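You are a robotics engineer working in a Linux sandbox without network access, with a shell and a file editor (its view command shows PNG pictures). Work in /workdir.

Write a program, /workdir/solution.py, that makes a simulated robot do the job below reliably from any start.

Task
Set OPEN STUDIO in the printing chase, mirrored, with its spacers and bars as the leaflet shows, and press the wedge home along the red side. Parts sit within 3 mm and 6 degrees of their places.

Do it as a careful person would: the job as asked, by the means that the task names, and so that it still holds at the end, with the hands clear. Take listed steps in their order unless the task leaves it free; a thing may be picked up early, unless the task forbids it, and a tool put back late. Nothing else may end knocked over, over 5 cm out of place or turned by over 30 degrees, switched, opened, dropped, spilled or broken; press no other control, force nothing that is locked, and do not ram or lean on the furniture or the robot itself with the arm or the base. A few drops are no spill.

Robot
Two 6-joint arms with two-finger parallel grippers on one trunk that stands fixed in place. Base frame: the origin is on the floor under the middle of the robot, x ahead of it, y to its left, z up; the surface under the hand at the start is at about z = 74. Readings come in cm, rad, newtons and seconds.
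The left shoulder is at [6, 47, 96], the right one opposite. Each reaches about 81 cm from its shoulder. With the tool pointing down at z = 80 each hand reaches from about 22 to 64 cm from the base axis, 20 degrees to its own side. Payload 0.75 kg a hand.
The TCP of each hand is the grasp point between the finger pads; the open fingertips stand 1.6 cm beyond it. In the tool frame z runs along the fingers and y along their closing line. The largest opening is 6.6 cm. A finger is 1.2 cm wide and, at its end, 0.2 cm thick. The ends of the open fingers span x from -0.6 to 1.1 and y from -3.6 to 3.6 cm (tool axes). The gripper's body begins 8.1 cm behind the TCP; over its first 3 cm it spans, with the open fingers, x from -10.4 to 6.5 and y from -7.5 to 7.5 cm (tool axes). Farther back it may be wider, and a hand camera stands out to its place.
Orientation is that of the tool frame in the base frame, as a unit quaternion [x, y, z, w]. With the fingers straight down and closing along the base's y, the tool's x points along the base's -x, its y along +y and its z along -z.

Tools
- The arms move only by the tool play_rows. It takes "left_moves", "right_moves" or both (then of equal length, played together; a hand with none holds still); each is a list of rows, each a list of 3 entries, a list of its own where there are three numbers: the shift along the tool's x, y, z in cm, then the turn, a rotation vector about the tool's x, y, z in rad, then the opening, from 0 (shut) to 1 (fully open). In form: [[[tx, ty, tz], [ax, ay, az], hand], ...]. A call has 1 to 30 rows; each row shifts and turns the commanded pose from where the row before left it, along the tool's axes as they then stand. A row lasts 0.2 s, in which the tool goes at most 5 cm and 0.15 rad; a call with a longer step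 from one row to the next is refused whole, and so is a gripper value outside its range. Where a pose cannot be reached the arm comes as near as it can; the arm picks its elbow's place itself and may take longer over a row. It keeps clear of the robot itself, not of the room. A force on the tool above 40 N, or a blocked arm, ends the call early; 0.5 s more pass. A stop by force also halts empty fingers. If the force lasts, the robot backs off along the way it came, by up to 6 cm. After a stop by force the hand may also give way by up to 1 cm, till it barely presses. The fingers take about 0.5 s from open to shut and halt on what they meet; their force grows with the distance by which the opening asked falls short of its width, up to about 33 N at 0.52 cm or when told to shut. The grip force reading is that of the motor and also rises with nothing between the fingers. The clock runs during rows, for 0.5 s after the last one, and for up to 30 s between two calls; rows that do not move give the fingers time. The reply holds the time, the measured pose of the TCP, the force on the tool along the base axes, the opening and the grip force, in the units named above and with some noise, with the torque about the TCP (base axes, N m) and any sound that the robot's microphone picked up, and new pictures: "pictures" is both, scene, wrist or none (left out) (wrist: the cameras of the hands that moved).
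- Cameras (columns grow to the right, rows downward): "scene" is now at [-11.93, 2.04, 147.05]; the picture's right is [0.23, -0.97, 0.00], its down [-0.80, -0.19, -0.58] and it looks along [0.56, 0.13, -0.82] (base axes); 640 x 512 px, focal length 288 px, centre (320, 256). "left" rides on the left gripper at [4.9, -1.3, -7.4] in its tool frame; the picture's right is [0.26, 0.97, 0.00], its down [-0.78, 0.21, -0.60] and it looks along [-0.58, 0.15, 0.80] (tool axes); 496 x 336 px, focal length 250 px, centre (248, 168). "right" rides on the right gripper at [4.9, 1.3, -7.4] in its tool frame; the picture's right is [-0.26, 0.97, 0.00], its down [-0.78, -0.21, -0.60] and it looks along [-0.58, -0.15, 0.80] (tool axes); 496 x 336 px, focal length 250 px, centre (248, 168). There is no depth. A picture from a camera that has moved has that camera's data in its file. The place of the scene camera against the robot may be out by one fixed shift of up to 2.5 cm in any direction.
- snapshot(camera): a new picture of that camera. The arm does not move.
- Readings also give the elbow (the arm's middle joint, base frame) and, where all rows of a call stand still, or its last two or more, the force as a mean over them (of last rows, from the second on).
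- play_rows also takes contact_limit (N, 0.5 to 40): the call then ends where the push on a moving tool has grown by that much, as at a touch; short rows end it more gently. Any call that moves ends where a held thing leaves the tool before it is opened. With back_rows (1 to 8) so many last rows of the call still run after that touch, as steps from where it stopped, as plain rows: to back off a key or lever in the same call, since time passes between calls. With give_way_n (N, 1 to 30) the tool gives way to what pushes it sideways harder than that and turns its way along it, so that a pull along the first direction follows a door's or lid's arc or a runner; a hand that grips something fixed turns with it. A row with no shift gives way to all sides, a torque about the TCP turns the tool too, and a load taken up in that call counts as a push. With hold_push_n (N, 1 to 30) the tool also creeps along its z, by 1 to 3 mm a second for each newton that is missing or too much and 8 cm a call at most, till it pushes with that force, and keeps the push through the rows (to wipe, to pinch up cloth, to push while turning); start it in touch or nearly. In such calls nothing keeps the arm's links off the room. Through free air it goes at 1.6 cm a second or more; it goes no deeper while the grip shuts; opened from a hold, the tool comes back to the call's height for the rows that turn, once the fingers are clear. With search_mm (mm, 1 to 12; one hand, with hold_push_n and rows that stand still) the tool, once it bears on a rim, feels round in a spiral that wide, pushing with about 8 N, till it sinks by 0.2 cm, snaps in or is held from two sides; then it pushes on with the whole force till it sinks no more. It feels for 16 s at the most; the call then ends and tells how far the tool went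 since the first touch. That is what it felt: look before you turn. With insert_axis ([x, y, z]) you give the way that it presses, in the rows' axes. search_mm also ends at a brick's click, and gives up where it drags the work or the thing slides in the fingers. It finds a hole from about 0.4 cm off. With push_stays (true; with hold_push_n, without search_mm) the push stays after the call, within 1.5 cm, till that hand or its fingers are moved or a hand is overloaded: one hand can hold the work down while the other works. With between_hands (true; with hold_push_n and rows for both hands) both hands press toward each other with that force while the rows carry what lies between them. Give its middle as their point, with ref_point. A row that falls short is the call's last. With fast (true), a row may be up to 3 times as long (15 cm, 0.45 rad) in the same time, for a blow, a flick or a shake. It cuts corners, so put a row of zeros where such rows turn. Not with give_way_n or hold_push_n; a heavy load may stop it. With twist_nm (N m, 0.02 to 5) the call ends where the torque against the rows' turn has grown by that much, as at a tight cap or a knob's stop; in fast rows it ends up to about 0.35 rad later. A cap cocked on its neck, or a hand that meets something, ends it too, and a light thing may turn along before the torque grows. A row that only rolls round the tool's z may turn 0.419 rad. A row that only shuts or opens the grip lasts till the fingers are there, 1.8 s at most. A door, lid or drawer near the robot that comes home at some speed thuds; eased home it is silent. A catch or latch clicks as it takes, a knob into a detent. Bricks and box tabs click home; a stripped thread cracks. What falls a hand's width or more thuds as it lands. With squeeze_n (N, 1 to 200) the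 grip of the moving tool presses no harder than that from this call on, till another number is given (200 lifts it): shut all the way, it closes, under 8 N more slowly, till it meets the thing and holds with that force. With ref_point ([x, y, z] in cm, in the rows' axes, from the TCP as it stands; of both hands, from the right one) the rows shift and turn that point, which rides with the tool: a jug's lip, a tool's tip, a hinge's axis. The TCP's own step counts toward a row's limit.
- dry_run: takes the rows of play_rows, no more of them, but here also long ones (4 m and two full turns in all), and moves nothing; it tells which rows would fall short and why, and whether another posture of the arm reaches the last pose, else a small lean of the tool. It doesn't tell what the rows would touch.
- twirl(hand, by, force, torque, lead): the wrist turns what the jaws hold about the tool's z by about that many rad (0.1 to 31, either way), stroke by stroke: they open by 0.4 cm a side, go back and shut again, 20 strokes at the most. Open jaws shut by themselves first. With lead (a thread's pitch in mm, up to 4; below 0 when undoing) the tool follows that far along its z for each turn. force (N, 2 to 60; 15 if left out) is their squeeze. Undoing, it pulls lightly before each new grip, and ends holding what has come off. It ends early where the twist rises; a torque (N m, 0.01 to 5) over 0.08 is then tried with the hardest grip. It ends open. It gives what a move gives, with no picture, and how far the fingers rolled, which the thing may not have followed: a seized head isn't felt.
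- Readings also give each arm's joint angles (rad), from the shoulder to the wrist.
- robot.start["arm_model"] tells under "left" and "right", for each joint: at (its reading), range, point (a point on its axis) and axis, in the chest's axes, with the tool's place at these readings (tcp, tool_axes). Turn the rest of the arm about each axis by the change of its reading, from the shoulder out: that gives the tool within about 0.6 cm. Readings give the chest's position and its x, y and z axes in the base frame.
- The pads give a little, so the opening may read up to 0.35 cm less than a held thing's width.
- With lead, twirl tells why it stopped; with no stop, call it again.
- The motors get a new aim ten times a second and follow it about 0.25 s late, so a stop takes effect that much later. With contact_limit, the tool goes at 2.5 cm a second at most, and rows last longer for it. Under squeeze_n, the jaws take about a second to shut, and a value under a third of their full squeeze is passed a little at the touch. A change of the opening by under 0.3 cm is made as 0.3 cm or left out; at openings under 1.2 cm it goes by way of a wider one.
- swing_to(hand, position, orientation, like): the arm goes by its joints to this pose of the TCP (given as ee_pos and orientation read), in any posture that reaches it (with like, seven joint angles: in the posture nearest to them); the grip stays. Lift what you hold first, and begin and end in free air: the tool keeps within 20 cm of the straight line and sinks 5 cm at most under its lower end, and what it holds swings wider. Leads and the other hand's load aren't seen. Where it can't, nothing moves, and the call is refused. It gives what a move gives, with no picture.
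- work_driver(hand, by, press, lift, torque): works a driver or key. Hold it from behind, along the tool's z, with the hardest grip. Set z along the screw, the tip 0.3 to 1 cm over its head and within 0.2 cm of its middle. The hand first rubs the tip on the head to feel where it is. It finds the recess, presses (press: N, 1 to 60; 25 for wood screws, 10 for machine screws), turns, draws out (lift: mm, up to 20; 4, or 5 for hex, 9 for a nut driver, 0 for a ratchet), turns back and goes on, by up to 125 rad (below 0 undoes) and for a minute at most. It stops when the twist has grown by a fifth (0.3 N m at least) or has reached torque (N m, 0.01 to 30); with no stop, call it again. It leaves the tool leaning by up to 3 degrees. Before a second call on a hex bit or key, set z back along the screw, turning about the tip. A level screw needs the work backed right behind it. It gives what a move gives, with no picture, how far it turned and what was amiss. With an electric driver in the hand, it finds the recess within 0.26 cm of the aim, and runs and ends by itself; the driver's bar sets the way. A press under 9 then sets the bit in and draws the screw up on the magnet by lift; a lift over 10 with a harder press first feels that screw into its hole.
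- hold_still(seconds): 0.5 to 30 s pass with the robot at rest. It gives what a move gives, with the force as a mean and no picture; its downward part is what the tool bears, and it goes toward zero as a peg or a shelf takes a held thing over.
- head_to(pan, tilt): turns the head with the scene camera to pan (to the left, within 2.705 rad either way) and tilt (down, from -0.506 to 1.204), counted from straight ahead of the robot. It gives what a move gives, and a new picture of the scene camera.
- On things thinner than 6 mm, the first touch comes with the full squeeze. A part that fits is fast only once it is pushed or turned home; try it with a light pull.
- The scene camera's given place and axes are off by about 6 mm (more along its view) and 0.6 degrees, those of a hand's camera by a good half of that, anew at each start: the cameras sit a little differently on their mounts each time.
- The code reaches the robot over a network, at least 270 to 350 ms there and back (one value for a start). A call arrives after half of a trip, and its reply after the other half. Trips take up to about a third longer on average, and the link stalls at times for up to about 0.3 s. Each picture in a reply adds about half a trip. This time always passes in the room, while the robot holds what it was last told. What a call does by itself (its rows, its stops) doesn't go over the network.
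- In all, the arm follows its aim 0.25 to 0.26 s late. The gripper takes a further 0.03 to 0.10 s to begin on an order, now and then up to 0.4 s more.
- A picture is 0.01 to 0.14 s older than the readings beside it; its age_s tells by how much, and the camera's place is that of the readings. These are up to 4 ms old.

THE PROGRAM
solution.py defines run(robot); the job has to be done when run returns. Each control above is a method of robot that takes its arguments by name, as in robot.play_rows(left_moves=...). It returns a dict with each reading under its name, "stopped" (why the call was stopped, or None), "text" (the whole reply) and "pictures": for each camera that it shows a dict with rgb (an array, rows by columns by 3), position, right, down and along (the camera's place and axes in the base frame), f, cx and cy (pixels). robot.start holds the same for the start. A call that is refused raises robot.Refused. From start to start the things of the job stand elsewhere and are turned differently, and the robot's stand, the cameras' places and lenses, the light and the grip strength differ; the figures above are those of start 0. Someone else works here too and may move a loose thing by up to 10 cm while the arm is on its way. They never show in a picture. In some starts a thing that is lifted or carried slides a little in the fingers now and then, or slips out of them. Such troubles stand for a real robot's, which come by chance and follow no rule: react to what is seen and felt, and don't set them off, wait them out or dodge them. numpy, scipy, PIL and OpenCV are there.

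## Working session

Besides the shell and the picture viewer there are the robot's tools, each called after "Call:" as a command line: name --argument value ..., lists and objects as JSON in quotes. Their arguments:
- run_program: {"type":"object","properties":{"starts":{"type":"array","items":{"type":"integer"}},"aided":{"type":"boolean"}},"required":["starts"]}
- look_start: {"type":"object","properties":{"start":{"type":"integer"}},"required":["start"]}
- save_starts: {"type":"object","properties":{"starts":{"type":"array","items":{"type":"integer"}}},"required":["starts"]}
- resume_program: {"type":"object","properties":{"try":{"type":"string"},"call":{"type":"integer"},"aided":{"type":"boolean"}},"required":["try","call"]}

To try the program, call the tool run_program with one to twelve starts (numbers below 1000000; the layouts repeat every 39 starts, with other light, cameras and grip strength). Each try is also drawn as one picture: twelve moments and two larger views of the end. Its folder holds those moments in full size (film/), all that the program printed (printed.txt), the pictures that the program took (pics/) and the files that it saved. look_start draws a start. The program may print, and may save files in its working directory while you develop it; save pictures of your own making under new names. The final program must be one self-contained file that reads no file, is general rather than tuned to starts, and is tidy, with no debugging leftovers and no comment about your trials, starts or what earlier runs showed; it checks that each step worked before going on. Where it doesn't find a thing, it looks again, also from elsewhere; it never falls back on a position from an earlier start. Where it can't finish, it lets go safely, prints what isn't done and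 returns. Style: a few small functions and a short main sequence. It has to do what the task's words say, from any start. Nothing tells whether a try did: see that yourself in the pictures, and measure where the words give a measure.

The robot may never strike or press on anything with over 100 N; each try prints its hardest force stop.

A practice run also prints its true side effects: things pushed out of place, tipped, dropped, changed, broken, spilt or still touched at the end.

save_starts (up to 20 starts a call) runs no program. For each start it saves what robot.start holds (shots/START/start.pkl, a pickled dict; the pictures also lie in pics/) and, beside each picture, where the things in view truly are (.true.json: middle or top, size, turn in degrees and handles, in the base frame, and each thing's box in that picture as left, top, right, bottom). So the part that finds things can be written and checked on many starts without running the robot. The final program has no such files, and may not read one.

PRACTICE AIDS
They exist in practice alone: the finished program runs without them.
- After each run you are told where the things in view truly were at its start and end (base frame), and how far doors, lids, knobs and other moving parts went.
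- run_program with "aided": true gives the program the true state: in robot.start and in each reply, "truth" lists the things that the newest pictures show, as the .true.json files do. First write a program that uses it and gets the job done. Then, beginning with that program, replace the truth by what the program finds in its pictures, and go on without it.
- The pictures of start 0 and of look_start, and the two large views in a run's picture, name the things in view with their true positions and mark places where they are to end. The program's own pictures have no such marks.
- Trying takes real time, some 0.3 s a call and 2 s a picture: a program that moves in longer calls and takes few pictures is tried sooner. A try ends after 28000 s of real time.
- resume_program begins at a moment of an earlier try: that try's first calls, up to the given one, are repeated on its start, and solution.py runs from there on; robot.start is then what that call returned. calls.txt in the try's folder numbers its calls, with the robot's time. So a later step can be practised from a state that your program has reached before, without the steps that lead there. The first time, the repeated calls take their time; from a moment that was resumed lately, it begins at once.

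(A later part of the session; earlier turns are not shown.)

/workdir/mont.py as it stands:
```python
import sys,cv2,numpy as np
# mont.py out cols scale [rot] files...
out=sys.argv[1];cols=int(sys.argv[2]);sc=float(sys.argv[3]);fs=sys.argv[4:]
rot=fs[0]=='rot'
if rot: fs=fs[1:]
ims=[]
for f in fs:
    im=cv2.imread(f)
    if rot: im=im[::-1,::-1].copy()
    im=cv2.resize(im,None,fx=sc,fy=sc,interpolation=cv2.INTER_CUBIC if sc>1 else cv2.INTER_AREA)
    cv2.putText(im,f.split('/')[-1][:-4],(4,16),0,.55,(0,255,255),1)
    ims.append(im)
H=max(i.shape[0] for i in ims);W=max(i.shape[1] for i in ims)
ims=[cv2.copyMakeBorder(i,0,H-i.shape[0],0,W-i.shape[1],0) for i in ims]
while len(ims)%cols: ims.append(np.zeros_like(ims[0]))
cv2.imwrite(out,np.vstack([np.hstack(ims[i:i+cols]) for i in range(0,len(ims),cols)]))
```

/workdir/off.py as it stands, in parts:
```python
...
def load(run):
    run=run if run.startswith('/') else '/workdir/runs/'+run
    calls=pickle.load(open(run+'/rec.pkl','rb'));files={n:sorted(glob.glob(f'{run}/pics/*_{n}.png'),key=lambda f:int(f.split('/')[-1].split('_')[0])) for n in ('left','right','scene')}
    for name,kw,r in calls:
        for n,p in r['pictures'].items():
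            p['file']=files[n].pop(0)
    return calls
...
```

```bash
cd /workdir && cat src/p4_world.py src/p5_hand.py
```

```text
# ---------------------------------------------------------------- the world: arm errors and things in one filter

STOCK = dict.fromkeys(SHAPES, 1) | {"O": 2, "spacer": 2, "bar": 2}
SURE = 0.88                                                 # belief that leaves no doubt of what a thing is
SLOTS = 32                                                  # things that the filter has room for
BOARDS = ("letter board", "bar board")
FLAT_KINDS = ("chase", "leaflet", *BOARDS)
ARM_ERRORS = np.repeat([0.045, 0.01, 0.6, 0.01, 0.3, 0.012, 0.12, 0.005], [6, 4, 3, 3, 3, 3, 3, 3])
SLID = np.array([0.3, 0.3, 0.002, 0.0002, 0.0002, 0.05])    # deviations of a thing that was pushed on its base
TUMBLED = np.array([0.4, 0.4, 0.3, 0.15, 0.15, 0.15])       # and of one that may have tipped as well


class Thing:
    def __init__(self, kind, pose, slot):
        self.kind, self.pose, self.slot = kind, pose, slot
        self.cells = slice(56 + 6 * slot, 62 + 6 * slot)
        self.flat = kind in FLAT_KINDS      # known to lie flat on what is under it
        self.seen = -1                      # number of the last picture that showed it
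        self.misses = 0                     # pictures since then that should have shown it
        self.sightings = 0
        self.rating = 0                     # the best belief that a picture gave it
        self.detail = 0                     # pixels a cm in the best picture that told what it is
        self.held = self.placed = False

    @property
    def shape(self):
        return SHAPES[self.kind]

    @property
    def sure(self):
        return self.held or self.kind == "leaflet" or (self.rating > SURE and not self.misses)

    @property
    def position(self):
        return self.pose[:3, 3]


class World:
    """A Kalman filter over the errors of both arms (28 numbers each) and the poses of all things."""

    def __init__(self):
        self.errors, self.things, self.count = np.zeros(56), [], 0
        self.covariance = np.diag(np.r_[ARM_ERRORS, ARM_ERRORS, np.zeros(6 * SLOTS)] ** 2)

    def all(self, kind):
        """The things of a kind, the surest first."""
        things = [thing for thing in self.things if thing.kind == kind]
        return sorted(things, key=lambda thing: (thing.misses, not thing.sure, -thing.rating))

    def placed(self, *without):
        return [(thing.shape, thing.pose) for thing in self.things if thing not in without]

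    def add(self, kind, pose, deviations):
        slot = min(set(range(len(self.things) + 1)) - {thing.slot for thing in self.things})
        self.things.append(Thing(kind, pose, slot))
        self.reset(self.things[-1], pose, deviations)
        return self.things[-1]

    def reset(self, thing, pose, deviations):
        thing.pose, thing.flat, thing.misses, thing.sightings = pose, thing.kind in FLAT_KINDS, 0, 0
        self.covariance[thing.cells] = self.covariance[:, thing.cells] = 0
        self.loosen(thing, deviations)

    def loosen(self, thing, deviations):
        self.covariance[thing.cells, thing.cells] += np.diag(np.square(deviations))

    def correct(self, slopes, residual, noise):
        gain = self.covariance @ slopes.T @ inv(slopes @ self.covariance @ slopes.T + noise)
        keep, step = np.eye(len(gain)) - gain @ slopes, gain @ residual
        self.covariance = keep @ self.covariance @ keep.T + gain @ noise @ gain.T
        self.errors += step[:56]
        for thing in self.things:
            thing.pose = nudged(thing.pose, step[thing.cells])

    def drift(self, hand, travel):
        """Let the part of an arm's error that no model explains change with the joints' travel."""
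        cells, kept = slice(hand.cells.stop - 6, hand.cells.stop), np.exp(-travel - 0.01)
        self.errors[cells] *= kept
        self.covariance[cells] *= kept
        self.covariance[:, cells] *= kept
        self.covariance[cells, cells] += np.diag(ARM_ERRORS[-6:] ** 2) * (1 - kept ** 2)

    def view_slopes(self, hand, thing):
        """How a thing's pose, as the hand's camera sees it, depends on the state; and its covariance."""
        slopes = np.zeros((6, len(self.covariance)))
        slopes[:, thing.cells] = np.eye(6)
        slopes[:, hand.cells] = -lever(thing.position - hand.pose[:3, 3]) @ hand.error_slopes()
        return slopes, slopes @ self.covariance @ slopes.T + 1e-9 * np.eye(6)

    def absorb(self, hand, picture, thing, match, rating):
        """Take a match into the filter.  A thing that is not where it was has been moved."""
        slopes, spread = self.view_slopes(hand, thing)
        noise = inv(match.weight + np.diag([0.1, 0.1, 0.1, 1, 1, 1]))
        pose = min(match.pose @ thing.shape.alike, key=lambda pose: norm(twist_between(thing.pose, pose)[3:]))
        residual = twist_between(thing.pose, pose) + noise @ match.pull
        noise = noise * np.interp(match.score, (0.5, 0.8), (9, 1)) + np.diag(np.repeat([0.02, 0.003], 3) ** 2)
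        if thing.kind in FLAT_KINDS[1:]:        # their outlines are too often hidden to be trusted far
            noise = noise + np.diag([0.4, 0.4, 3, 0.3, 0.3, 0.03]) ** 2
        surprise = residual @ inv(spread + noise) @ residual
        if surprise > 25:
            slide = np.abs(residual) * (SLID > 0.01)
            thing.flat &= thing.kind in FLAT_KINDS or residual @ inv(spread + noise + np.diag(slide ** 2)) @ residual < 25
            self.loosen(thing, slide if thing.flat else np.abs(residual) + TUMBLED)
        note("absorb", thing, match, rating, surprise)
        self.correct(slopes, residual, noise)
        thing.seen, thing.misses, thing.sightings = self.count, 0, thing.sightings + 1
        thing.rating = max(thing.rating, rating)
        self.flatten(thing)
        picture.pose = hand.pose @ hand.mount

    def ground(self, position):
        """Height of what a part at this position would lie on."""
        for thing in self.things:
            inside = np.abs(apply(inv(thing.pose), position)[:2])
            if thing.kind == "chase" and (inside < INNER).all():
                return thing.position[2] + FLOOR
            if thing.kind in BOARDS and (inside < thing.shape.half[:2]).all():
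                return TABLE + MAT_HEIGHT
        return TABLE

    def flatten(self, thing):
        """Once a thing is clearly lying flat, hold its height and tilt to that."""
        level = levelled(thing.pose)
        level[2, 3] = self.ground(thing.position) + thing.shape.height(level)
        residual, slopes = twist_between(thing.pose, level)[2:5], np.eye(len(self.covariance))[thing.cells][2:5]
        spread = slopes @ self.covariance @ slopes.T + np.diag([0.06, 0.006, 0.006]) ** 2
        sure = thing.sightings > 1 and (spread.diagonal() < (0.04, 0.002, 0.002)).all()
        if sure and not thing.flat and residual @ inv(spread) @ residual < 9:
            self.correct(slopes, residual, np.diag([0.03, 0.002, 0.002]) ** 2)
            thing.flat = True

    def expected(self, hand, picture, thing):
        """Match of a known thing where it should be, with its belief and the share of it in view."""
        others, distance = self.placed(thing), norm(thing.position - picture.eye)
        in_view = picture.sees(apply(thing.pose, thing.shape.corners * 0.9), Solids(others)).mean()
        spread = self.view_slopes(hand, thing)[1]
        blur = np.sqrt(spread.diagonal() @ np.repeat([1, thing.shape.radius ** 2], 3)) * picture.focal / distance
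        if blur > 30 + thing.shape.radius or (thing.shape.radius < 4 and (in_view < 0.3 or distance > 40)):
            return None, 0, 0
        match = fit(picture, thing.shape, thing.pose, spread, others, search=blur > 3)
        if match.count < (45 if thing.kind == "chase" else 14):
            return None, 0, 0
        return match, belief(picture, thing.shape, match, others), in_view

    def track(self, hand, picture, thing):
        """Look for a known thing where it should be, then a little farther round."""
        match, rating, in_view = self.expected(hand, picture, thing)
        if match is None:
            return
        if rating < 0.75 and in_view > 0.45 and thing.kind not in FLAT_KINDS[1:]:
            spread = self.view_slopes(hand, thing)[1] + np.diag((SLID * 1.5 if thing.flat else TUMBLED) ** 2)
            second = fit(picture, thing.shape, thing.pose, spread, self.placed(thing))
            if (better := belief(picture, thing.shape, second, self.placed(thing))) > max(rating + 0.12, 0.7):
                match, rating = second, better
        if thing.kind not in FLAT_KINDS and not thing.placed and rating > 0.3:
            match, rating = self.reread(picture, thing, match, rating)
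        if rating > 0.62 and match.score > 0.5:
            self.absorb(hand, picture, thing, match, rating)
        elif in_view > 0.8 and norm(thing.position - picture.eye) < 32 and thing.kind not in FLAT_KINDS[1:]:
            thing.misses += 1
        note("track", thing, match, rating, in_view)

    def reread(self, picture, thing, match, rating):
        """Let the most detailed picture so far decide what a thing is and which way round it lies."""
        others = self.placed(thing)
        detail = detail_of(picture, thing.shape, match.pose, others)
        if detail > thing.detail:
            better, kind, other = recognise(picture, thing.kind, match.pose, others, search=False)
            if better > 0.74:
                thing.detail = detail
                turned = min(norm(twist_between(match.pose, pose)[3:]) for pose in other.pose @ thing.shape.alike) > 1
                if kind != thing.kind or turned:
                    note("reread", thing, kind, other, rating, better, detail)
                    thing.kind = kind
                    self.reset(thing, other.pose, TUMBLED * 3)
                    return other, better
        return match, rating

    def observe(self, hand, picture):
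        """Track all known things in a picture, the best landmarks first, and forget the false ones."""
        def worth(thing):
            match, rating, _ = self.expected(hand, picture, thing)
            return 0 if match is None or thing.kind in FLAT_KINDS[1:] else min(rating, match.score) * match.count ** 0.15
        due = [thing for thing in self.things if not thing.held and thing.seen < self.count]
        for thing in sorted(due, key=worth, reverse=True):
            self.track(hand, picture, thing)
        self.things = [thing for thing in self.things if thing.misses < 1 + 2 * (thing.rating > SURE)]

    def discover(self, hand, picture, spots):
        """Check spots against the picture, and take in the things that they turn out to be."""
        camera = picture.pose
        found = [recognise(picture, kind, pose, self.trusted(kind)) for _, kind, pose in spots
                 if not self.taken(picture, kind, pose)]
        for rating, kind, match in sorted(found, key=lambda result: -result[0]):
            match.pose = picture.pose @ inv(camera) @ match.pose
            plain = in_plain_view(picture, SHAPES[kind], match) and not self.taken(picture, kind, match.pose)
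            note("found" if plain else "unfit", kind, match, rating)
            if plain and rating > (0.62 if kind in BOARDS else SURE if kind == "chase" else 0.74):
                self.adopt(hand, picture, kind, match, rating)

    def trusted(self, kind):
        """Shapes and poses of the things that a new find of this kind must not clash with."""
        return [(thing.shape, thing.pose) for thing in self.things
                if thing.sure and not kind == thing.kind in FLAT_KINDS]

    def taken(self, picture, kind, pose):
        """Whether a thing of this kind at this pose would stick in others, or is explained by them."""
        core, eye = apply(pose, grid(*[(-0.6, 0, 0.6)] * 3) * SHAPES[kind].half), picture.eye
        if kind in FLAT_KINDS:
            flat = [(thing.shape, thing.pose) for thing in self.things if kind != thing.kind in FLAT_KINDS]
            return (Solids(flat).distance(core) < 0.9).mean() > 0.1
        shown = Solids(self.trusted(kind))
        behind = eye + (core - eye) * (TABLE + 0.9 - eye[2]) / (core[:, 2:] - eye[2])
        return shown.hide(eye, behind).mean() > 0.65 or (shown.distance(core + 0.3 * Z) < 0).mean() > 0.15

    def adopt(self, hand, picture, kind, match, rating):
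        """A find takes the place of a doubtful thing there, or of a lost one of its kind, or is a new one."""
        pose, deviations, shape = match.pose, TUMBLED * 3, SHAPES[kind]
        if kind in FLAT_KINDS:
            pose, deviations = shift(*pose[:2, 3], TABLE + shape.half[2]) @ turn(Z, heading(pose)), SLID * 15
        if kind == "chase" and any(thing.seen == self.count for thing in self.all(kind)):
            return
        rivals = [thing for thing in self.things if kind == thing.kind in BOARDS
                  or not (thing.sure or thing.kind in FLAT_KINDS or kind in FLAT_KINDS)
                  and Solids([(shape, pose)]).distance(apply(thing.pose, thing.shape.corners * 0.4)).min() < 0.3]
        if any(thing.rating > rating and not thing.misses for thing in rivals):
            return
        self.things = [thing for thing in self.things if thing not in rivals]
        lost = [thing for thing in self.all(kind) if thing.misses or kind in FLAT_KINDS]
        if not lost and len(self.things) == SLOTS:
            return
        thing = lost[-1] if lost else self.add(kind, pose, deviations)
        if kind not in FLAT_KINDS or norm(twist_between(thing.pose, pose) * (1, 1, 1, 9, 9, 9)) > 6:
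            thing.placed, thing.detail = False, detail_of(picture, shape, match.pose, self.placed(thing))
            self.reset(thing, pose, deviations)
        self.absorb(hand, picture, thing, match, rating)


def detail_of(picture, shape, pose, others):
    """Pixels a cm on a thing's top, less for a top that is seen aslant or in part."""
    sight = picture.eye - pose[:3, 3]
    top = apply(pose, grid(*[(-0.9, 0, 0.9)] * 3) * shape.half)
    shown = picture.sees(top[np.argsort(-top[:, 2])[:9]], Solids(others)).mean()
    return picture.focal * sight[2] / (sight @ sight) * shown ** 2


def levelled(pose):
    """The pose turned by the least angle that stands one of its axes upright."""
    axis = pose[:3, np.abs(pose[2, :3]).argmax()]
    spin = np.cross(axis * np.sign(axis[2]), Z)
    return nudged(pose, np.r_[0, 0, 0, spin * np.arcsin(min(norm(spin), 1)) / (norm(spin) + 1e-12)])


def in_plain_view(picture, shape, match):
    """Whether a find lies on the table and enough of it shows to tell what it is."""
    foot = match.pose[2, 3] - shape.height(match.pose) - TABLE
    shown = picture.sees(apply(match.pose, grid(*[(-0.9, 0, 0.9)] * 3) * shape.half), Solids([])).mean()
    return shown > (0.5 if shape.colour == "grey" else 0.7) and (shape.radius > 8 or -1 < foot < 1.9)


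# ---------------------------------------------------------------- a hand: soft joints, a camera and a gripper

LAG_MIDDLE = rad([0, -0.45, 0.4, 0, -0.15, 0])          # command less reading of each joint at rest
LAG_PLAY = rad([0.25, 0.72, 0.35, 0.1, 0.12, 0.3])      # and how much more it is in the way that it moved
ROBOT_BODY = Shape((1, 1, 1), "dark", boxes=[((-30, -70, 0), (18.5, 70, 84.7)), ((-9, 35, 0), (13.5, 59, 103)),
                                             ((-9, -59, 0), (13.5, -35, 103))])


class Hand:
    def __init__(self, robot, world, name):
        self.robot, self.world, self.name, self.side = robot, world, name, SIDES[name]
        self.cells = slice(0, 28) if name == "left" else slice(28, 56)
        self.read(robot.start)
        self.command, self.last_view, self.opening = self.q, self.q, OPENING
        self.lag = np.array([LAG_MIDDLE - LAG_PLAY, LAG_MIDDLE + LAG_PLAY])
        self.mounts, self.wood = [], None
        self.mount = (shift(4.85, 1.285 * self.side, -7.385) @ turn(Z, rad(-165.18 * self.side))
                      @ turn(Y, rad(36.63)) @ turn(Z, -np.pi / 2))
        self.nominal_mount = self.mount
        self.held = self.grasp = None       # the thing in the fingers and its pose in the hand's frame

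    def read(self, reply):
        self.q, self.width = np.delete(reply[self.name + "_joint angles"], 2), reply[self.name + "_width"]
        self.reply = reply

    # The true pose differs from the read one by joint offsets, sag, and twists at the base and the tool.

    def error_frames(self):
        errors = self.world.errors[self.cells]
        base = nudged(shift(shoulder(self.side)), errors[10:16]) @ shift(-shoulder(self.side))
        return base, nudged(np.eye(4), errors[16:22] + errors[22:])

    def loads(self, q):
        frames = joint_frames(self.side, q)
        moments = [np.cross(frames[j][..., :3, :3] @ joint_axes(self.side)[j],
                            frames[-1][..., :3, 3] - frames[j][..., :3, 3])[..., 2] for j in range(1, 5)]
        return np.stack(moments, -1) / 50

    def joint_errors(self, q):
        errors = self.world.errors[self.cells]
        return errors[:6] + (self.loads(q) * errors[6:10]) @ np.eye(6)[1:5]

    def pose_at(self, q):
        base, tool = self.error_frames()
        return base @ forward(self.side, q + self.joint_errors(q)) @ tool

    def joints_for(self, pose):
        base, tool = self.error_frames()
        q = inverse(self.side, inv(base) @ pose @ inv(tool))
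        return q - self.joint_errors(q - self.joint_errors(q))

    def error_slopes(self):
        pose, joints = self.pose, jacobian(self.side, self.q + self.joint_errors(self.q))
        axes = np.kron(np.eye(2), pose[:3, :3])
        return np.c_[joints, joints[:, 1:5] * self.loads(self.q), lever(pose[:3, 3] - shoulder(self.side)), axes, axes]

    @property
    def pose(self):
        return self.pose_at(self.q)

    def reaches(self, poses):
        return within_range(self.joints_for(poses))

    # Moving

    def play(self, commands, **options):
        """Send joint commands as rows of tool steps; False if the robot ended the call early."""
        poses = forward(self.side, np.vstack([self.command, commands]))
        steps = [twist_between(np.eye(4), inv(a) @ b) for a, b in zip(poses, poses[1:])]
        rows = [[step[:3].tolist(), step[3:].tolist(), self.opening / OPENING] for step in steps]
        for first in range(0, len(rows), 30):
            self.read(self.robot.play_rows(**{self.name + "_moves": rows[first:first + 30]}, **options))
            cut_short = self.reply["stopped"] or any("out of reach" in key for key in self.reply)
            self.command = self.q + self.lag.mean(0) if cut_short else commands[-1]
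            if self.held:
                self.held.pose = self.pose @ self.grasp
            if cut_short:
                note("cut short", self.reply["text"][:300])
                return False
        return True

    def drive(self, path, learn=True, **options):
        """Take the joints through a path, commanding ahead by their lag and learning from the miss."""
        ways = np.sign(np.round(np.diff(np.vstack([self.q, path]), axis=0), 6))
        leads = self.lag.mean(0) + ways * (self.lag[1] - self.lag[0]) / 2
        commands = np.vstack([self.q + leads[0], path + leads])
        gap = int(np.abs(commands[0] - self.command).sum() / 0.07) + 1
        if not self.play(np.vstack([np.linspace(self.command, commands[0], gap + 1)[1:], commands[1:]]), **options):
            raise Trouble(f"the {self.name} arm was stopped: {self.reply['stopped'] or 'out of reach'}")
        if learn:
            miss = np.clip(path[-1] - self.q, -0.012, 0.012) * np.abs(ways[-1])
            middle = self.lag.mean(0) + 0.45 * miss
            play = 0.9 * ((self.lag[1] - self.lag[0]) / 2 + 0.1 * ways[-1] * miss) + 0.1 * LAG_PLAY
            self.lag = np.array([middle - play, middle + play])

    def line(self, target, stride=0.7, **options):
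        """Move the hand straight to a nearby pose."""
        start = self.pose
        twist = twist_between(start, target)
        count = int(max(norm(twist[:3]) / stride, norm(twist[3:]) / 0.05)) + 1
        path = self.joints_for(nudged(start, np.linspace(0, 1, count + 1)[1:, None] * twist))
        if not within_range(path, 0.1).all():
            raise Trouble(f"the {self.name} arm cannot reach along its way")
        self.drive(path, **options)

    def settle(self, target, tolerance=0.1, tries=4):
        """Trim the pose with as few joints as will do, since each one that moves adds its own scatter."""
        scale = np.array([1, 1, 1, 5, 5, 5])
        for _ in range(tries):
            error = twist_between(self.pose, target) * scale
            if norm(error[:3]) < tolerance and norm(error[3:]) < 2 * tolerance:
                break
            slopes = self.error_slopes()[:, :6] * scale[:, None] * grid(*[(0, 1)] * 6)[1:, None]
            steps = np.linalg.pinv(slopes) @ error
            costs = norm((slopes @ steps[..., None])[..., 0] - error, axis=1) ** 2 + (slopes ** 2).sum((1, 2)) * 4e-6
            self.drive(self.q + steps[costs.argmin()][None])
        return norm(twist_between(self.pose, target)[:3])

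    def set_opening(self, opening):
        self.opening = float(np.clip(opening, 0, OPENING))
        self.play(np.array([self.command] * 2))

    # Keeping clear

    def balls(self, width, load=None):
        """The hand's balls, with points on the edges of a load (shape, pose in the hand)."""
        if load is None:
            return hand_balls(width)
        shape, grasp = load
        points = grid(*[np.linspace(-half, half, int(half * 1.6) + 2) for half in shape.half])
        return np.vstack([hand_balls(width), np.c_[apply(grasp, points), np.zeros(len(points))]])

    def clearance(self, poses, balls, without=()):
        """Least gap to the things, the table and the robot at each of the poses; the body counts as wider."""
        points = apply(poses, balls[:, :3])
        low, high = points.min((0, 1)) - 6, points.max((0, 1)) + 6
        near = [(shape, pose) for shape, pose in self.world.placed(self.held, *without)
                if ((pose[:3, 3] + shape.radius > low) & (pose[:3, 3] - shape.radius < high)).all()]
        gaps = Solids(near + [(ROBOT_BODY, UPRIGHT)]).distance(points.reshape(-1, 3)).reshape(points.shape[:2])
        return (np.minimum(gaps, points[..., 2] - TABLE) - balls[:, 3] - 0.3 * (balls[:, 3] > 0)).min(1)

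    def joint_path(self, stations, stride):
        path = []
        for a, b in zip(stations, stations[1:]):
            travel = norm(np.diff(forward(self.side, np.linspace(a, b, 5))[:, :3, 3], axis=0), axis=1).max() * 4
            path += list(np.linspace(a, b, int(max(travel / stride, np.abs(b - a).sum() / 0.13)) + 2)[1:])

    def travel(self, target, **options):
        """Go to a pose by a way that is clear, staying as low as the things on the table allow."""
        balls = self.balls(self.width, self.held and (self.held.shape, self.grasp))
        ends, goal = np.array([self.pose, target]), self.joints_for(target)
        margins = np.minimum(self.clearance(ends, balls) - 0.15, 1.0)
        detours = grid((0, -4, -9, -15), (0, -6, 6), (0, 1.5, 3.5, 7, 12))
        for detour in sorted(detours, key=lambda detour: norm(detour * (1.5, 1.6, 1))):
            stations = [self.q, *self.joints_for(shift(detour) @ ends)[:2 * detour.any()], goal]
            if not within_range(np.array(stations), 0.1).all():
                continue
            path = self.joint_path(stations, 2.2 if self.held else 3.2)
            poses = self.pose_at(path)
            needed = np.minimum(margins + 0.25 * norm(poses[:, None, :3, 3] - ends[:, :3, 3], axis=2), 1).min(1)
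            if (self.clearance(poses, balls) > needed).all():
                return self.drive(path, **options)
        raise Trouble(f"the {self.name} arm finds no clear way")

    def park(self):
        target = shift(29, -41 * self.side, 98) @ DOWN
        if norm(self.pose[:3, 3] - target[:3, 3]) > 4:
            self.travel(target)

    # Seeing

    def calibrate(self, data):
        """Find where the camera sits from the open fingertips in its picture, and the table's colour."""
        picture, about_eye = Picture(data, self.nominal_mount), lever(-self.nominal_mount[:3, 3])
        spread = about_eye @ np.diag([0.3, 0.3, 0.45, 0.003, 0.003, 0.003]) ** 2 @ about_eye.T
        match = fit(picture, FINGERTIPS, UPRIGHT, spread)
        if match.score > 0.8:
            self.mounts.append(twist_between(self.nominal_mount, inv(match.pose) @ self.nominal_mount))
            self.mount = nudged(self.nominal_mount, np.median(self.mounts, 0))
        if self.wood is None:
            red, green, blue = np.moveaxis(picture.log, -1, 0)
            warm = (red - blue > 0.3) & (red - green < 0.45) & (red > np.median(red))
            self.wood = np.median(picture.log[warm], 0) if warm.mean() > 0.05 else None

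    def see(self):
        """Take a picture and bring the known things up to date with it."""
        self.read(self.robot.play_rows(**{self.name + "_moves": [[[0, 0, 0], [0, 0, 0], self.opening / OPENING]]},
                                       pictures="wrist"))
        data = self.reply["pictures"][self.name]
        return self.study(data)

    def study(self, data):
        if self.width > OPENING - 0.1 and len(self.mounts) < 3:
            self.calibrate(data)
        self.world.drift(self, norm(self.q - self.last_view))
        self.last_view, picture = self.q, Picture(data, self.pose @ self.mount)
        picture.mask_fingers(self.pose, self.width)
        picture.sort_colours(np.log([200, 160, 110]) if self.wood is None else self.wood)
        self.world.count += 1
        self.world.observe(self, picture)
        return picture

    def aim(self, point, distance, bearing):
        """A clear pose from which the camera sees a point, as nearly from the given direction as it can."""
        outward = np.cross(point - shoulder(self.side), Z)
        outward /= norm(outward)
        yaw, lean, roll = rad(grid(range(0, 360, 20), (-15, 0, 15, 30, 45), (-20, 0, 20))).T
        poses = turn(outward, lean) @ turn(np.cross(outward, Z), roll) @ turn(Z, yaw) @ DOWN
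        sights = (poses @ self.mount)[:, :3, :3] @ (0, -0.22, 0.975)
        poses[:, :3, 3] = point - distance * sights - apply(poses, self.mount[:3, 3])
        joints, balls, solids = self.joints_for(poses), hand_balls(OPENING), Solids(
            [(thing.shape, thing.pose) for thing in self.world.all("leaflet")])
        costs = norm(sights + bearing / norm(bearing), axis=1) + 0.08 * norm(joints - self.q, axis=1)
        for k in np.argsort(costs):
            if (within_range(joints[k]) and self.clearance(poses[k][None], balls)[0] > 2
                    and not solids.hide(point - distance * sights[k], point[None])[0]):
                return poses[k]
        return None
```

```bash
cd /workdir && cat src/p6_survey.py src/dev.py build.py e7.py off.py an21.py
```

```text
# ---------------------------------------------------------------- finding the things

def look(hand, point, distance, bearing=(-0.3, 0, 1)):
    """Picture of a point from about this distance and direction; None if the hand cannot get there."""
    pose = hand.aim(np.array(point, float), distance, np.array(bearing, float))
    if pose is None:
        return None
    hand.travel(pose)
    return hand.see()


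def run(robot):
    pass
# ---- development harness
import pickle, time, traceback
np.set_printoptions(precision=2,suppress=True,linewidth=200)
LOG=[];DEV={'call':0,'truth':[],'world':None}
def fmt(a):
    if isinstance(a,Thing): return f'{a.kind}#{a.slot}'
    if isinstance(a,Hand): return a.name
    if isinstance(a,Match): return f'[s{a.score:.2f} n{a.count} {fmt(a.pose)}]'
    if isinstance(a,np.ndarray) and a.shape==(4,4): return f'({a[0,3]:.2f},{a[1,3]:.2f},{a[2,3]:.2f} y{np.degrees(heading(a)):.1f} t{np.degrees(np.arccos(np.clip(a[2,2],-1,1))):.1f})'
    if isinstance(a,(float,np.floating)): return f'{a:.2f}'
    return str(a)
def note(*a):
    LOG.append(f"{DEV['call']:4d} "+' '.join(fmt(x) for x in a))
    if isinstance(a[0],str) and a[0].startswith('!'): print(LOG[-1])
def kind_of(t):
    n=t['name']
    if n.startswith('letter'): return n.split()[1].upper()
    if n=='furniture board': return 'bar board' if t['size'][0]<20 else 'letter board'
    return {'printing chase':'chase','metal spacer':'spacer','spacing bar':'bar','locking wedge':'wedge','forme leaflet':'leaflet'}.get(n,n)
class Recorder:
    def __init__(s,robot): s.robot,s.start,s.Refused,s.calls=robot,robot.start,robot.Refused,[];s.keep('start',{},robot.start)
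    def keep(s,name,kw,r):
        c={k:v for k,v in r.items() if k!='pictures'};c['pictures']={n:{k:v for k,v in p.items() if k!='rgb'} for n,p in (r.get('pictures') or {}).items()}
        s.calls.append((name,kw,c));DEV['call']=len(s.calls)-1
        if r.get('pictures') and r.get('truth'): DEV['truth']=r['truth']
    def __getattr__(s,name):
        def f(**kw):
            r=getattr(s.robot,name)(**kw);s.keep(name,kw,r);return r
        return f
_run=run
def run(robot):
    rec=Recorder(robot);t=time.time()
    try: _run(rec)
    except Exception: print(traceback.format_exc()[-1200:])
    finally:
        print(f'calls {len(rec.calls)} pics {sum(bool(c[2]["pictures"]) for c in rec.calls)} real {time.time()-t:.0f}s cpu {time.process_time():.0f}s clock {rec.calls[-1][2]["clock"]:.0f}')
        open('log.txt','w').write('\n'.join(LOG)+'\n');pickle.dump(rec.calls,open('rec.pkl','wb'))
"""python3 build.py final | python3 build.py dev [experiment.py]  -> solution.py"""
import sys,glob,re
def source(): return ''.join(open(f).read() for f in sorted(glob.glob('/workdir/src/p*.py')))
if __name__=='__main__':
    s=source()
    if sys.argv[1]=='final':
        s=''.join(l for l in s.splitlines(True) if not re.match(r'\s*note\(',l))
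    else:
        s+='\n\n'+(open(sys.argv[2]).read() if len(sys.argv)>2 else '')+'\n\n'+open('/workdir/src/dev.py').read()
    compile(s,'solution.py','exec');open('/workdir/solution.py','w').write(s);print(len(s.splitlines()),'lines')
def run(robot):
    world=World();hands=[Hand(robot,world,n) for n in SIDES];L,R=hands
    for h in hands: h.study(robot.start['pictures'][h.name])
    T={kind_of(t):t for t in robot.start['truth']};cx,cy,_=T['chase']['centre']
    world.add('leaflet',shift(cx+15,cy,TABLE+14.8)@turn(Z,-np.pi/2),[2.5,2.5,.01,.001,.001,.05])
    World.observe=lambda *a:None
    R.park()
    for p,d,b in (((49,8,74),36,(-.45,.1,1)),((49,26,74),34,(-.45,0,1))): note('look',L,p,look(L,p,d,b) is not None)
    for p,d,b in (((cx,cy,74),24,(-.4,.5,1)),((cx-2,cy+16,75),24,(-.4,0,1)),((cx-2,cy+33,75),24,(-.4,.2,1)),((cx+11,cy+33,75),24,(-.6,.2,1)),((cx-14,cy+33,75),24,(-.1,.1,1)),((cx-14,cy+12,75),24,(-.1,.3,1))): note('look',L,p,look(L,p,d,b) is not None)
    L.park()
    for p,d,b in (((49,0,74),36,(-.45,-.1,1)),((49,-16,74),34,(-.45,0,1))): note('look',R,p,look(R,p,d,b) is not None)
    for p,d,b in (((cx,cy,74),24,(-.4,-.5,1)),((cx,cy-20,75),24,(-.4,0,1)),((cx-13,cy-24,75),24,(-.1,-.1,1)),((cx-13,cy-8,75),24,(-.1,-.3,1))): note('look',R,p,look(R,p,d,b) is not None)
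"""offline helpers: exec the source parts, load recorded runs"""
import sys,glob,pickle,json,time,cv2,numpy as np
sys.path.insert(0,'/workdir');import build
exec(compile(build.source()+open('/workdir/src/dev.py').read(),'sol','exec'))
def load(run):
    run=run if run.startswith('/') else '/workdir/runs/'+run
    calls=pickle.load(open(run+'/rec.pkl','rb'));files={n:sorted(glob.glob(f'{run}/pics/*_{n}.png'),key=lambda f:int(f.split('/')[-1].split('_')[0])) for n in ('left','right','scene')}
    for name,kw,r in calls:
        for n,p in r['pictures'].items():
            p['file']=files[n].pop(0)
    return calls
class Lazy(dict):
    def __missing__(s,k):
        if k=='rgb': return cv2.imread(s['file'])[...,::-1].copy()
        raise KeyError(k)
def reply(c):
    r=dict(c[2]);r['pictures']={n:Lazy(p) for n,p in r['pictures'].items()};return r
class Fake:
    def __init__(s,calls): s.start=reply(calls[0])
def draw(picture,placed,scale=2,colour=(0,255,0),base=None):
    im=base if base is not None else cv2.resize(np.uint8(np.clip(picture.image,0,255))[...,::-1],None,fx=scale,fy=scale,interpolation=cv2.INTER_CUBIC).copy()
    for k,(sh,pose) in enumerate(placed):
        pts,_,_=edge_points(picture,sh,pose,placed[:k]+placed[k+1:],3)
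        for p in picture.project(apply(pose,pts)): cv2.circle(im,tuple(int(v) for v in (p+.5)*scale),1,colour,-1)
    return im
def tile(ims,cols,path):
    ims=list(ims)+[ims[0]*0]*(-len(ims)%cols);cv2.imwrite(path,np.vstack([np.hstack(ims[i:i+cols]) for i in range(0,len(ims),cols)]))
def all_truth(calls):
    T={}
    for c in calls:
        for t in c[2].get('truth') or []: T[(t['name'],tuple(t['centre']))]=t
    return list(T.values())
def compare(world,truth,verbose=True):
    """rigid-align estimates with truth and report"""
    pairs=[];bad=[]
    for th in world.things:
        c=[t for t in truth if kind_of(t)==th.kind]
        if not c: continue
        t=min(c,key=lambda t:norm(np.array(t['centre'])-th.position));pairs.append((th,t))
    A=np.array([th.position for th,t in pairs if th.kind!='leaflet']);B=np.array([t['centre'] for th,t in pairs if th.kind!='leaflet'])
    w=np.ones(len(A))
    for _ in range(4):
        a,b=np.average(A,0,w),np.average(B,0,w);H=((A-a)[:,:2]*w[:,None]).T@(B-b)[:,:2];ang=np.arctan2(H[0,1]-H[1,0],H[0,0]+H[1,1])
        M=shift(b[0],b[1],0)@turn(Z,ang)@shift(-a[0],-a[1],0);w=1/(1+(norm(apply(M,A)-B,axis=1)/.3)**2)
    out=[]
    for th,t in pairs:
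        P=M@th.pose;e=P[:3,3]-t['centre'];per=180 if len(th.shape.alike)>1 else 360
        dy=(np.degrees(heading(P))-t['yaw']+per/2)%per-per/2;tilt=np.degrees(np.arccos(np.clip(P[2,2],-1,1)));tilt=min(tilt,180-tilt) if th.kind in('spacer','bar') else tilt
        dt=tilt-t['tilt'];dt=(dt+45)%90-45 if th.kind=='bar' else dt
        out.append((th,e,dy,dt))
    missing=[kind_of(t) for t in truth if not any(t is u for _,u in pairs)]
    return M,out,missing
def pictures(run):
    calls=load(run);world=World();robot=Fake(calls);hands={n:Hand(robot,world,n) for n in SIDES};out=[]
    for n,h in hands.items(): h.study(robot.start['pictures'][n])
    for k,c in enumerate(calls):
        if not c[2]['pictures'] or k==0: continue
        r=reply(c);n=list(r['pictures'])[0];h=hands[n];h.read(r);p=h.study(r['pictures'][n])
        ray=p.pose[:3,:3]@(0,-.22,.975);p.aimed=p.eye+ray*(75-p.eye[2])/ray[2];out.append(p)
    return out
def zoom(p,shape,pose,others=(),size=380,raw=False):
    pts,sp,to=edge_points(p,shape,pose,list(others));px,nm=edge_pixels(p,pose,pts,sp);off,st=edge_offsets(p,px,nm,to,2)
    c=p.project(apply(pose,shape.corners));lo,hi=c.min(0),c.max(0);mid=(lo+hi)/2;s=size/((hi-lo).max()+14)
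    A=np.array([[s,0,size/2-s*mid[0]],[0,s,size/2-s*mid[1]]]);im=cv2.warpAffine(np.uint8(np.clip(p.image,0,255))[...,::-1].copy(),A,(size,size),flags=cv2.INTER_CUBIC)
    if not raw:
        for q,o,t in zip(px,off,st): cv2.circle(im,tuple(int(round(v)) for v in A@np.r_[q,1]),1,(255,0,255) if t<.25 else (0,255,0) if abs(o)<.9 else (255,255,0),-1)
    return im
from off import *
import collections
FINDS=[]
def survey(run,show=False):
    LOG.clear();calls=load(run);world=World();robot=Fake(calls);hands={n:Hand(robot,world,n) for n in SIDES}
    for n,h in hands.items(): h.study(robot.start['pictures'][n])
    ims=[];truth=all_truth(calls)
    for k,c in enumerate(calls):
        if not c[2]['pictures'] or k==0: continue
        DEV['call']=k
        r=reply(c);n=list(r['pictures'])[0];h=hands[n];h.read(r);p=h.study(r['pictures'][n])
        ray=p.pose[:3,:3]@(0,-.22,.975);d=(75-p.eye[2])/ray[2];centre=p.eye+ray*d
        i=sum(1 for c in calls[1:k] if n in c[2]['pictures'])
        if i<3 and not any(t.seen==world.count for t in world.all('chase')): world.discover(h,p,spot_boxes(p,'chase',UPRIGHT,centre,26));world.observe(h,p)
        if world.all('chase') and not world.all('leaflet'):
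            ch=world.all('chase')[0];world.add('leaflet',shift(*ch.position[:2],TABLE+14.8)@turn(Z,-np.pi/2)@shift(0,15,0),[2.5,2.5,.01,.001,.001,.04])
        kind=BOARDS[n=='right']
        if i>=1 and not any(t.sure for t in world.all(kind)): world.discover(h,p,spot_boxes(p,kind,UPRIGHT,centre,26))
        if d<30:
            if n=='left': world.discover(h,p,spot_letters(p,centre,16))
            else:
                for kind,rest in (('wedge',UPRIGHT),('wedge',turn(X,np.pi/2)),('bar',UPRIGHT),('spacer',UPRIGHT)):
                    world.discover(h,p,spot_boxes(p,kind,rest,centre,18))
        if show: ims.append(draw(p,world.placed(),1))
    if show: tile([ims[i] for i in show],3,'v/a.png')
    open('o1.txt','w').write('\n'.join(LOG))
    M,out,missing=compare(world,truth);print(run,fmt(M),'missing',missing,[k for k in FLAT_KINDS+('A','R') if not world.all(k)],'rms',np.round(np.sqrt(np.median([e**2 for _,e,_,_ in out],0)),2))
    for th,e,dy,dt in out:
        if norm(e)>.8 or (th.kind!='spacer' and (abs(dy)>6 or abs(dt)>8)) or th.misses: print('   ',fmt(th),np.round(e,2),f'{dy:.1f} {dt:.1f} flat{th.flat:d} m{th.misses} s{th.sightings} d{th.detail:.1f} r{th.rating:.2f}')
    for l in LOG:
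        m=re.match(r' *\d+ found (.*) \[s(\S+) n(\d+) \((\S+),(\S+),(\S+) .*\] (\S+)',l)
        if m and float(m[7])>.55:
            P=apply(M,[float(m[i]) for i in (4,5,6)]);ok=any(kind_of(t)==m[1] and norm(P[:2]-t['centre'][:2])<1.6 for t in truth) or (m[1] in('A','R') and any(norm(P[:2]-apply(M,t.position)[:2])<1.5 for t in world.all(m[1])))
            FINDS.append((m[1] if len(m[1])>1 else 'letter',ok,float(m[7]),run,l))
import re
def one(r):
    cv2.setNumThreads(1);survey(r);sys.stdout.flush();return FINDS
if __name__=='__main__':
    runs=sys.argv[1].split(',') if len(sys.argv)>1 else [r.split('/')[-1] for r in sorted(glob.glob('runs/01[23]_*'))]
    if len(runs)==1: survey(runs[0],eval(sys.argv[2]) if len(sys.argv)>2 else False)
    else:
        FINDS=sum(multiprocessing.Pool(2,maxtasksperchild=1).map(one,runs,1),[])
    for k in sorted({f[0] for f in FINDS}):
        if 0: print(k,'true',np.percentile([f[2] for f in FINDS if f[0]==k and f[1]] or [0],[0,10,50]),'false',np.sort([f[2] for f in FINDS if f[0]==k and not f[1]])[::-1][:10])
    pickle.dump(FINDS,open('finds.pkl','wb'))
```

View /workdir/start0/pics/000_scene.png

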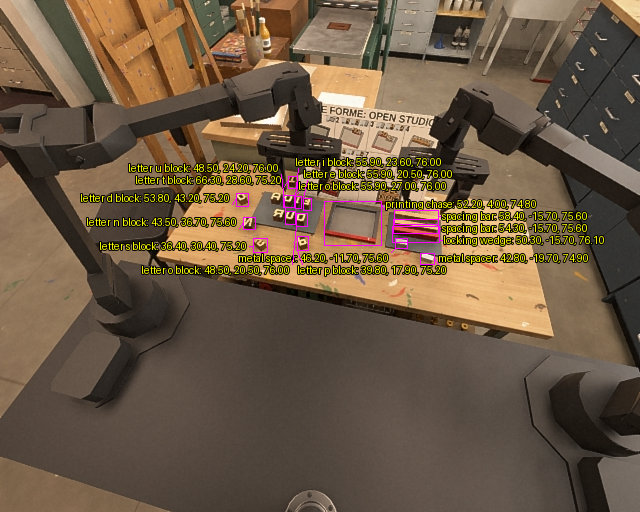

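```bash
cd /workdir && ls runs/013_start2 runs/013_start2/pics | head -50; cat tab.py; python3 - <<'E'
import json,glob
t=json.load(open(glob.glob('shots/0/pics/*scene.true.json')[0] if glob.glob('shots/0/pics/*scene.true.json') else glob.glob('shots/0/*scene*.true.json')[0]))
print(type(t));
for x in (t if isinstance(t,list) else t.get('things',t)): print(x)
E
```

```text
runs/013_start2:
calls.txt
film
film.png
log.txt
pics
printed.txt
rec.pkl
solution.py

runs/013_start2/pics:
000_left.json
000_left.png
000_right.json
000_right.png
000_scene.json
000_scene.png
004_left.json
004_left.png
007_left.json
007_left.png
010_left.json
010_left.png
012_left.json
012_left.png
015_left.json
015_left.png
018_left.json
018_left.png
021_left.json
021_left.png
024_left.json
024_left.png
029_right.json
029_right.png
031_right.json
031_right.png
034_right.json
034_right.png
037_right.json
037_right.png
040_right.json
040_right.png
042_right.json
042_right.png
import json,sys,pickle
for s in range(39):
    T={}
    for c in ['scene','left','right']:
        for t in json.load(open(f'shots/{s}/pics/000_{c}.true.json'))['things']:
            T[(t['name'],tuple(t['centre']))]=t
    d=pickle.load(open(f'shots/{s}/start.pkl','rb'))
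    print('==',s,len(T),d['left_ee_pos'],d['right_ee_pos'],d['head pan, tilt'],d['chest position'], d['pictures']['scene']['f'],d['pictures']['left']['f'])
    out=[]
    for k,t in sorted(T.items()):
        n=t['name'].replace('letter ','').replace(' block','').replace('printing ','').replace('metal ','').replace('spacing ','').replace('locking ','')
        out.append(f"{n}({t['centre'][0]:.0f},{t['centre'][1]:.0f},{t['centre'][2]:.1f} y{t['yaw']:.0f}"+(f" T{t['tilt']}" if t['tilt'] else '')+")")
    print(' '.join(out))
<class 'dict'>
{'name': 'printing chase', 'centre': [52.2, 4.0, 74.8], 'size': [16.3, 14.3, 1.6], 'yaw': -90.0, 'tilt': 0, 'foot_top_z': [74.0, 75.6], 'box': [324, 201, 381, 245]}
{'name': 'metal spacer', 'centre': [46.2, -11.7, 75.6], 'size': [1.8, 3.4, 1.7], 'yaw': 0.0, 'tilt': 0, 'foot_top_z': [74.8, 76.5], 'box': [395, 238, 407, 248]}
{'name': 'letter o block', 'centre': [55.9, 27.0, 76.0], 'size': [2.7, 3.4, 2.3], 'yaw': -90.0, 'tilt': 0, 'foot_top_z': [74.8, 77.1], 'box': [283, 195, 294, 207]}
{'name': 'letter p block', 'centre': [39.8, 17.9, 75.2], 'size': [2.4, 3.4, 2.3], 'yaw': 123.0, 'tilt': 0, 'foot_top_z': [74.0, 76.3], 'box': [297, 236, 308, 250]}
{'name': 'letter e block', 'centre': [55.9, 20.5, 76.0], 'size': [2.1, 3.4, 2.3], 'yaw': -90.0, 'tilt': 0, 'foot_top_z': [74.8, 77.1], 'box': [303, 198, 311, 210]}
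{'name': 'letter n block', 'centre': [43.5, 36.7, 75.6], 'size': [2.8, 3.4, 2.3], 'yaw': 96.0, 'tilt': 18, 'foot_top_z': [74.0, 77.3], 'box': [243, 217, 255, 229]}
{'name': 'metal spacer', 'centre': [42.8, -19.7, 74.9], 'size': [1.8, 3.4, 1.7], 'yaw': 58.0, 'tilt': 90, 'foot_top_z': [74.0, 75.8], 'box': [420, 253, 434, 264]}
{'name': 'spacing bar', 'centre': [58.4, -15.7, 75.6], 'size': [13.6, 1.7, 1.7], 'yaw': -90.0, 'tilt': 0, 'foot_top_z': [74.8, 76.5], 'box': [394, 210, 438, 224]}
{'name': 'letter s block', 'centre': [36.4, 30.4, 75.2], 'size': [2.2, 3.4, 2.3], 'yaw': -32.0, 'tilt': 0, 'foot_top_z': [74.0, 76.3], 'box': [253, 238, 267, 252]}
{'name': 'letter t block', 'centre': [66.3, 28.6, 75.2], 'size': [2.3, 3.4, 2.3], 'yaw': 96.0, 'tilt': 0, 'foot_top_z': [74.0, 76.3], 'box': [288, 176, 297, 188]}
{'name': 'letter u block', 'centre': [48.5, 24.2, 76.0], 'size': [2.5, 3.4, 2.3], 'yaw': -90.0, 'tilt': 0, 'foot_top_z': [74.8, 77.1], 'box': [285, 211, 295, 224]}
{'name': 'letter d block', 'centre': [53.8, 43.2, 75.2], 'size': [2.6, 3.4, 2.3], 'yaw': 140.0, 'tilt': 0, 'foot_top_z': [74.0, 76.3], 'box': [236, 193, 248, 206]}
{'name': 'letter i block', 'centre': [55.9, 23.6, 76.0], 'size': [1.3, 3.4, 2.3], 'yaw': -90.0, 'tilt': 0, 'foot_top_z': [74.8, 77.1], 'box': [295, 196, 301, 208]}
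{'name': 'letter o block', 'centre': [48.5, 20.5, 76.0], 'size': [2.7, 3.4, 2.3], 'yaw': -90.0, 'tilt': 0, 'foot_top_z': [74.8, 77.1], 'box': [296, 213, 307, 226]}
{'name': 'spacing bar', 'centre': [54.3, -15.7, 75.6], 'size': [13.6, 1.7, 1.7], 'yaw': -90.0, 'tilt': 0, 'foot_top_z': [74.8, 76.5], 'box': [393, 219, 438, 233]}
{'name': 'locking wedge', 'centre': [50.3, -15.7, 76.1], 'size': [13.6, 1.4, 2.7], 'yaw': -90.0, 'tilt': 0, 'foot_top_z': [74.8, 77.5], 'box': [392, 226, 439, 242]}
```

```bash
cd /workdir && P=runs/013_start2/pics; python3 mont.py v/a.png 3 1 $P/004_left.png $P/010_left.png $P/012_left.png $P/015_left.png $P/034_right.png $P/037_right.png; export OMP_NUM_THREADS=1; python3 tab.py | grep -v '^==' | cut -c1-520 | head -12
```

```text
d(54,43,75.2 y140) e(56,20,76.0 y-90) i(56,24,76.0 y-90) n(44,37,75.6 y96 T18) o(48,20,76.0 y-90) o(56,27,76.0 y-90) p(40,18,75.2 y123) s(36,30,75.2 y-32) t(66,29,75.2 y96) u(48,24,76.0 y-90) wedge(50,-16,76.1 y-90) spacer(43,-20,74.9 y58 T90) spacer(46,-12,75.6 y0) chase(52,4,74.8 y-90) bar(54,-16,75.6 y-90) bar(58,-16,75.6 y-90)
d(56,45,76.0 y-90) e(67,42,75.2 y27) i(56,34,76.0 y-90) n(44,52,75.2 y-68) o(48,30,76.0 y-90) o(56,37,76.0 y-90) p(51,26,76.0 y92) s(33,30,75.2 y-123) t(56,27,76.0 y-90) u(43,30,75.2 y-23) wedge(45,-7,75.5 y-179 T90) spacer(41,-13,74.8 y-35) spacer(46,-2,75.6 y0) chase(52,14,74.8 y-90) bar(54,-6,75.6 y-90) bar(58,-6,75.6 y-90)
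d(55,42,75.2 y147) e(66,31,75.2 y36) i(61,31,75.6 y-102 T15) n(35,40,75.2 y-86) o(50,20,76.0 y171) o(56,27,76.0 y-90) p(37,16,75.2 y28) s(33,23,75.2 y-141) t(56,17,76.0 y-90) u(48,24,76.0 y-90) wedge(50,-16,76.1 y-90) spacer(40,-23,74.8 y0) spacer(46,-12,75.6 y0) chase(52,4,74.8 y-90) bar(54,-26,75.5 y89 T6) bar(58,-16,75.6 y-90)
d(39,32,75.2 y-148) e(56,16,76.0 y57) i(62,22,75.2 y45) n(35,23,75.2 y-59) o(48,10,76.0 y-90) o(67,21,75.2 y-150) p(48,7,76.0 y-90) s(34,13,75.2 y13) t(56,7,76.0 y-90) u(48,14,76.0 y-90) wedge(50,-26,76.1 y-90) spacer(42,-23,74.9 y-157 T90) spacer(46,-27,75.6 y-98) chase(52,-6,74.8 y-90) bar(54,-26,75.6 y-90) bar(58,-26,75.6 y-90)
d(55,37,76.0 y159) e(66,30,75.2 y17) i(50,17,76.0 y174) n(34,37,75.2 y-30) o(44,29,75.6 y-90 T20) o(56,27,76.0 y-90) p(39,18,75.2 y-73) s(48,32,76.0 y-90) t(56,17,76.0 y-90) u(45,22,76.0 y37) wedge(50,-20,75.5 y88 T90) spacer(44,-21,75.4 y-149 T22) spacer(46,-12,75.6 y0) chase(52,4,74.8 y-88) bar(54,-16,75.6 y-90) bar(58,-16,75.6 y-90)
d(55,38,75.7 y58 T18) e(56,20,76.0 y-90) i(56,26,76.0 y-54) n(40,40,75.2 y89) o(48,20,76.0 y-90) o(67,33,75.2 y34) p(40,18,75.2 y119) s(34,19,75.2 y-61) t(56,17,76.0 y-90) u(48,24,76.0 y-90) wedge(50,-16,76.1 y-90) spacer(45,-24,75.6 y18) spacer(46,-9,75.6 y95) chase(52,4,74.8 y-90) bar(54,-16,75.6 y-90) bar(65,-23,75.3 y-26 T4)
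d(52,36,75.2 y-23) e(58,16,76.0 y17) i(62,23,75.2 y35) n(46,39,75.2 y-55) o(48,16,76.0 y-90) o(67,26,75.2 y10) p(39,-0,75.2 y128) s(39,15,75.2 y-29) t(56,12,76.0 y-90) u(48,19,76.0 y-90) wedge(50,-21,76.1 y-90) spacer(43,-29,75.2 y82 T14) spacer(46,-17,75.6 y0) chase(52,-1,74.8 y-88) bar(54,-21,75.6 y-90) bar(58,-21,75.6 y-90)
d(35,39,75.2 y120) e(56,26,76.0 y-90) i(52,30,76.0 y179) n(44,46,75.2 y53) o(48,26,76.0 y-90) o(66,36,75.2 y5) p(38,14,75.2 y-47) s(48,37,76.0 y-90) t(56,22,76.0 y-90) u(43,28,75.6 y-120 T16) wedge(50,-11,76.1 y-90) spacer(46,-7,75.6 y0) spacer(47,-18,75.6 y-97) chase(52,10,74.8 y-88) bar(58,-11,75.6 y-90) bar(60,-20,74.8 y1)
d(42,34,75.2 y104) e(46,9,76.0 y163) i(46,14,76.0 y-90) n(34,28,75.6 y-128 T19) o(22,14,75.2 y160) o(46,17,76.0 y-90) p(31,7,75.2 y149) s(38,22,76.0 y-90) t(57,20,75.2 y117) u(38,11,76.0 y-63) wedge(40,-26,76.1 y-90) spacer(30,-23,74.8 y-135) spacer(35,-19,75.6 y74) chase(42,-6,74.8 y-93) bar(44,-26,75.6 y-90) bar(48,-26,75.6 y-90)
d(58,40,75.2 y-179) e(72,31,75.2 y-29) i(58,22,76.0 y-153) n(63,39,75.6 y5 T17) o(54,20,76.0 y-90) o(61,27,76.0 y-90) p(46,15,75.2 y101) s(44,26,75.2 y15) t(59,18,76.0 y75) u(47,21,75.2 y-176) wedge(45,-18,74.7 y87 T90) spacer(48,-18,74.9 y17 T90) spacer(51,-12,75.6 y0) chase(57,4,74.8 y-90) bar(59,-16,75.6 y-90) bar(63,-16,75.6 y-90)
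d(34,45,75.2 y-14) e(56,30,76.0 y-90) i(58,36,76.0 y80) n(40,54,75.2 y52) o(48,30,76.0 y-90) o(66,39,75.2 y-111) p(38,24,75.2 y-75) s(35,34,75.2 y174) t(56,27,76.0 y-90) u(48,34,76.0 y-90) wedge(50,-6,76.1 y-90) spacer(45,-13,75.6 y-56) spacer(46,1,75.6 y-19) chase(52,14,74.8 y-89) bar(54,-6,75.6 y-90) bar(58,-6,75.6 y-90)
d(45,41,75.2 y-93) e(61,20,76.0 y-90) i(61,24,76.0 y-90) n(64,44,75.2 y-44) o(54,20,76.0 y-90) o(61,27,76.0 y-90) p(43,17,75.2 y11) s(44,26,75.2 y-105) t(71,31,75.2 y-51) u(48,20,75.5 y-74 T15) wedge(55,-16,76.1 y-90) spacer(48,-15,75.3 y46 T14) spacer(50,-8,75.6 y-83) chase(57,4,74.8 y-90) bar(59,-16,75.6 y-90) bar(63,-16,75.6 y-90)
```

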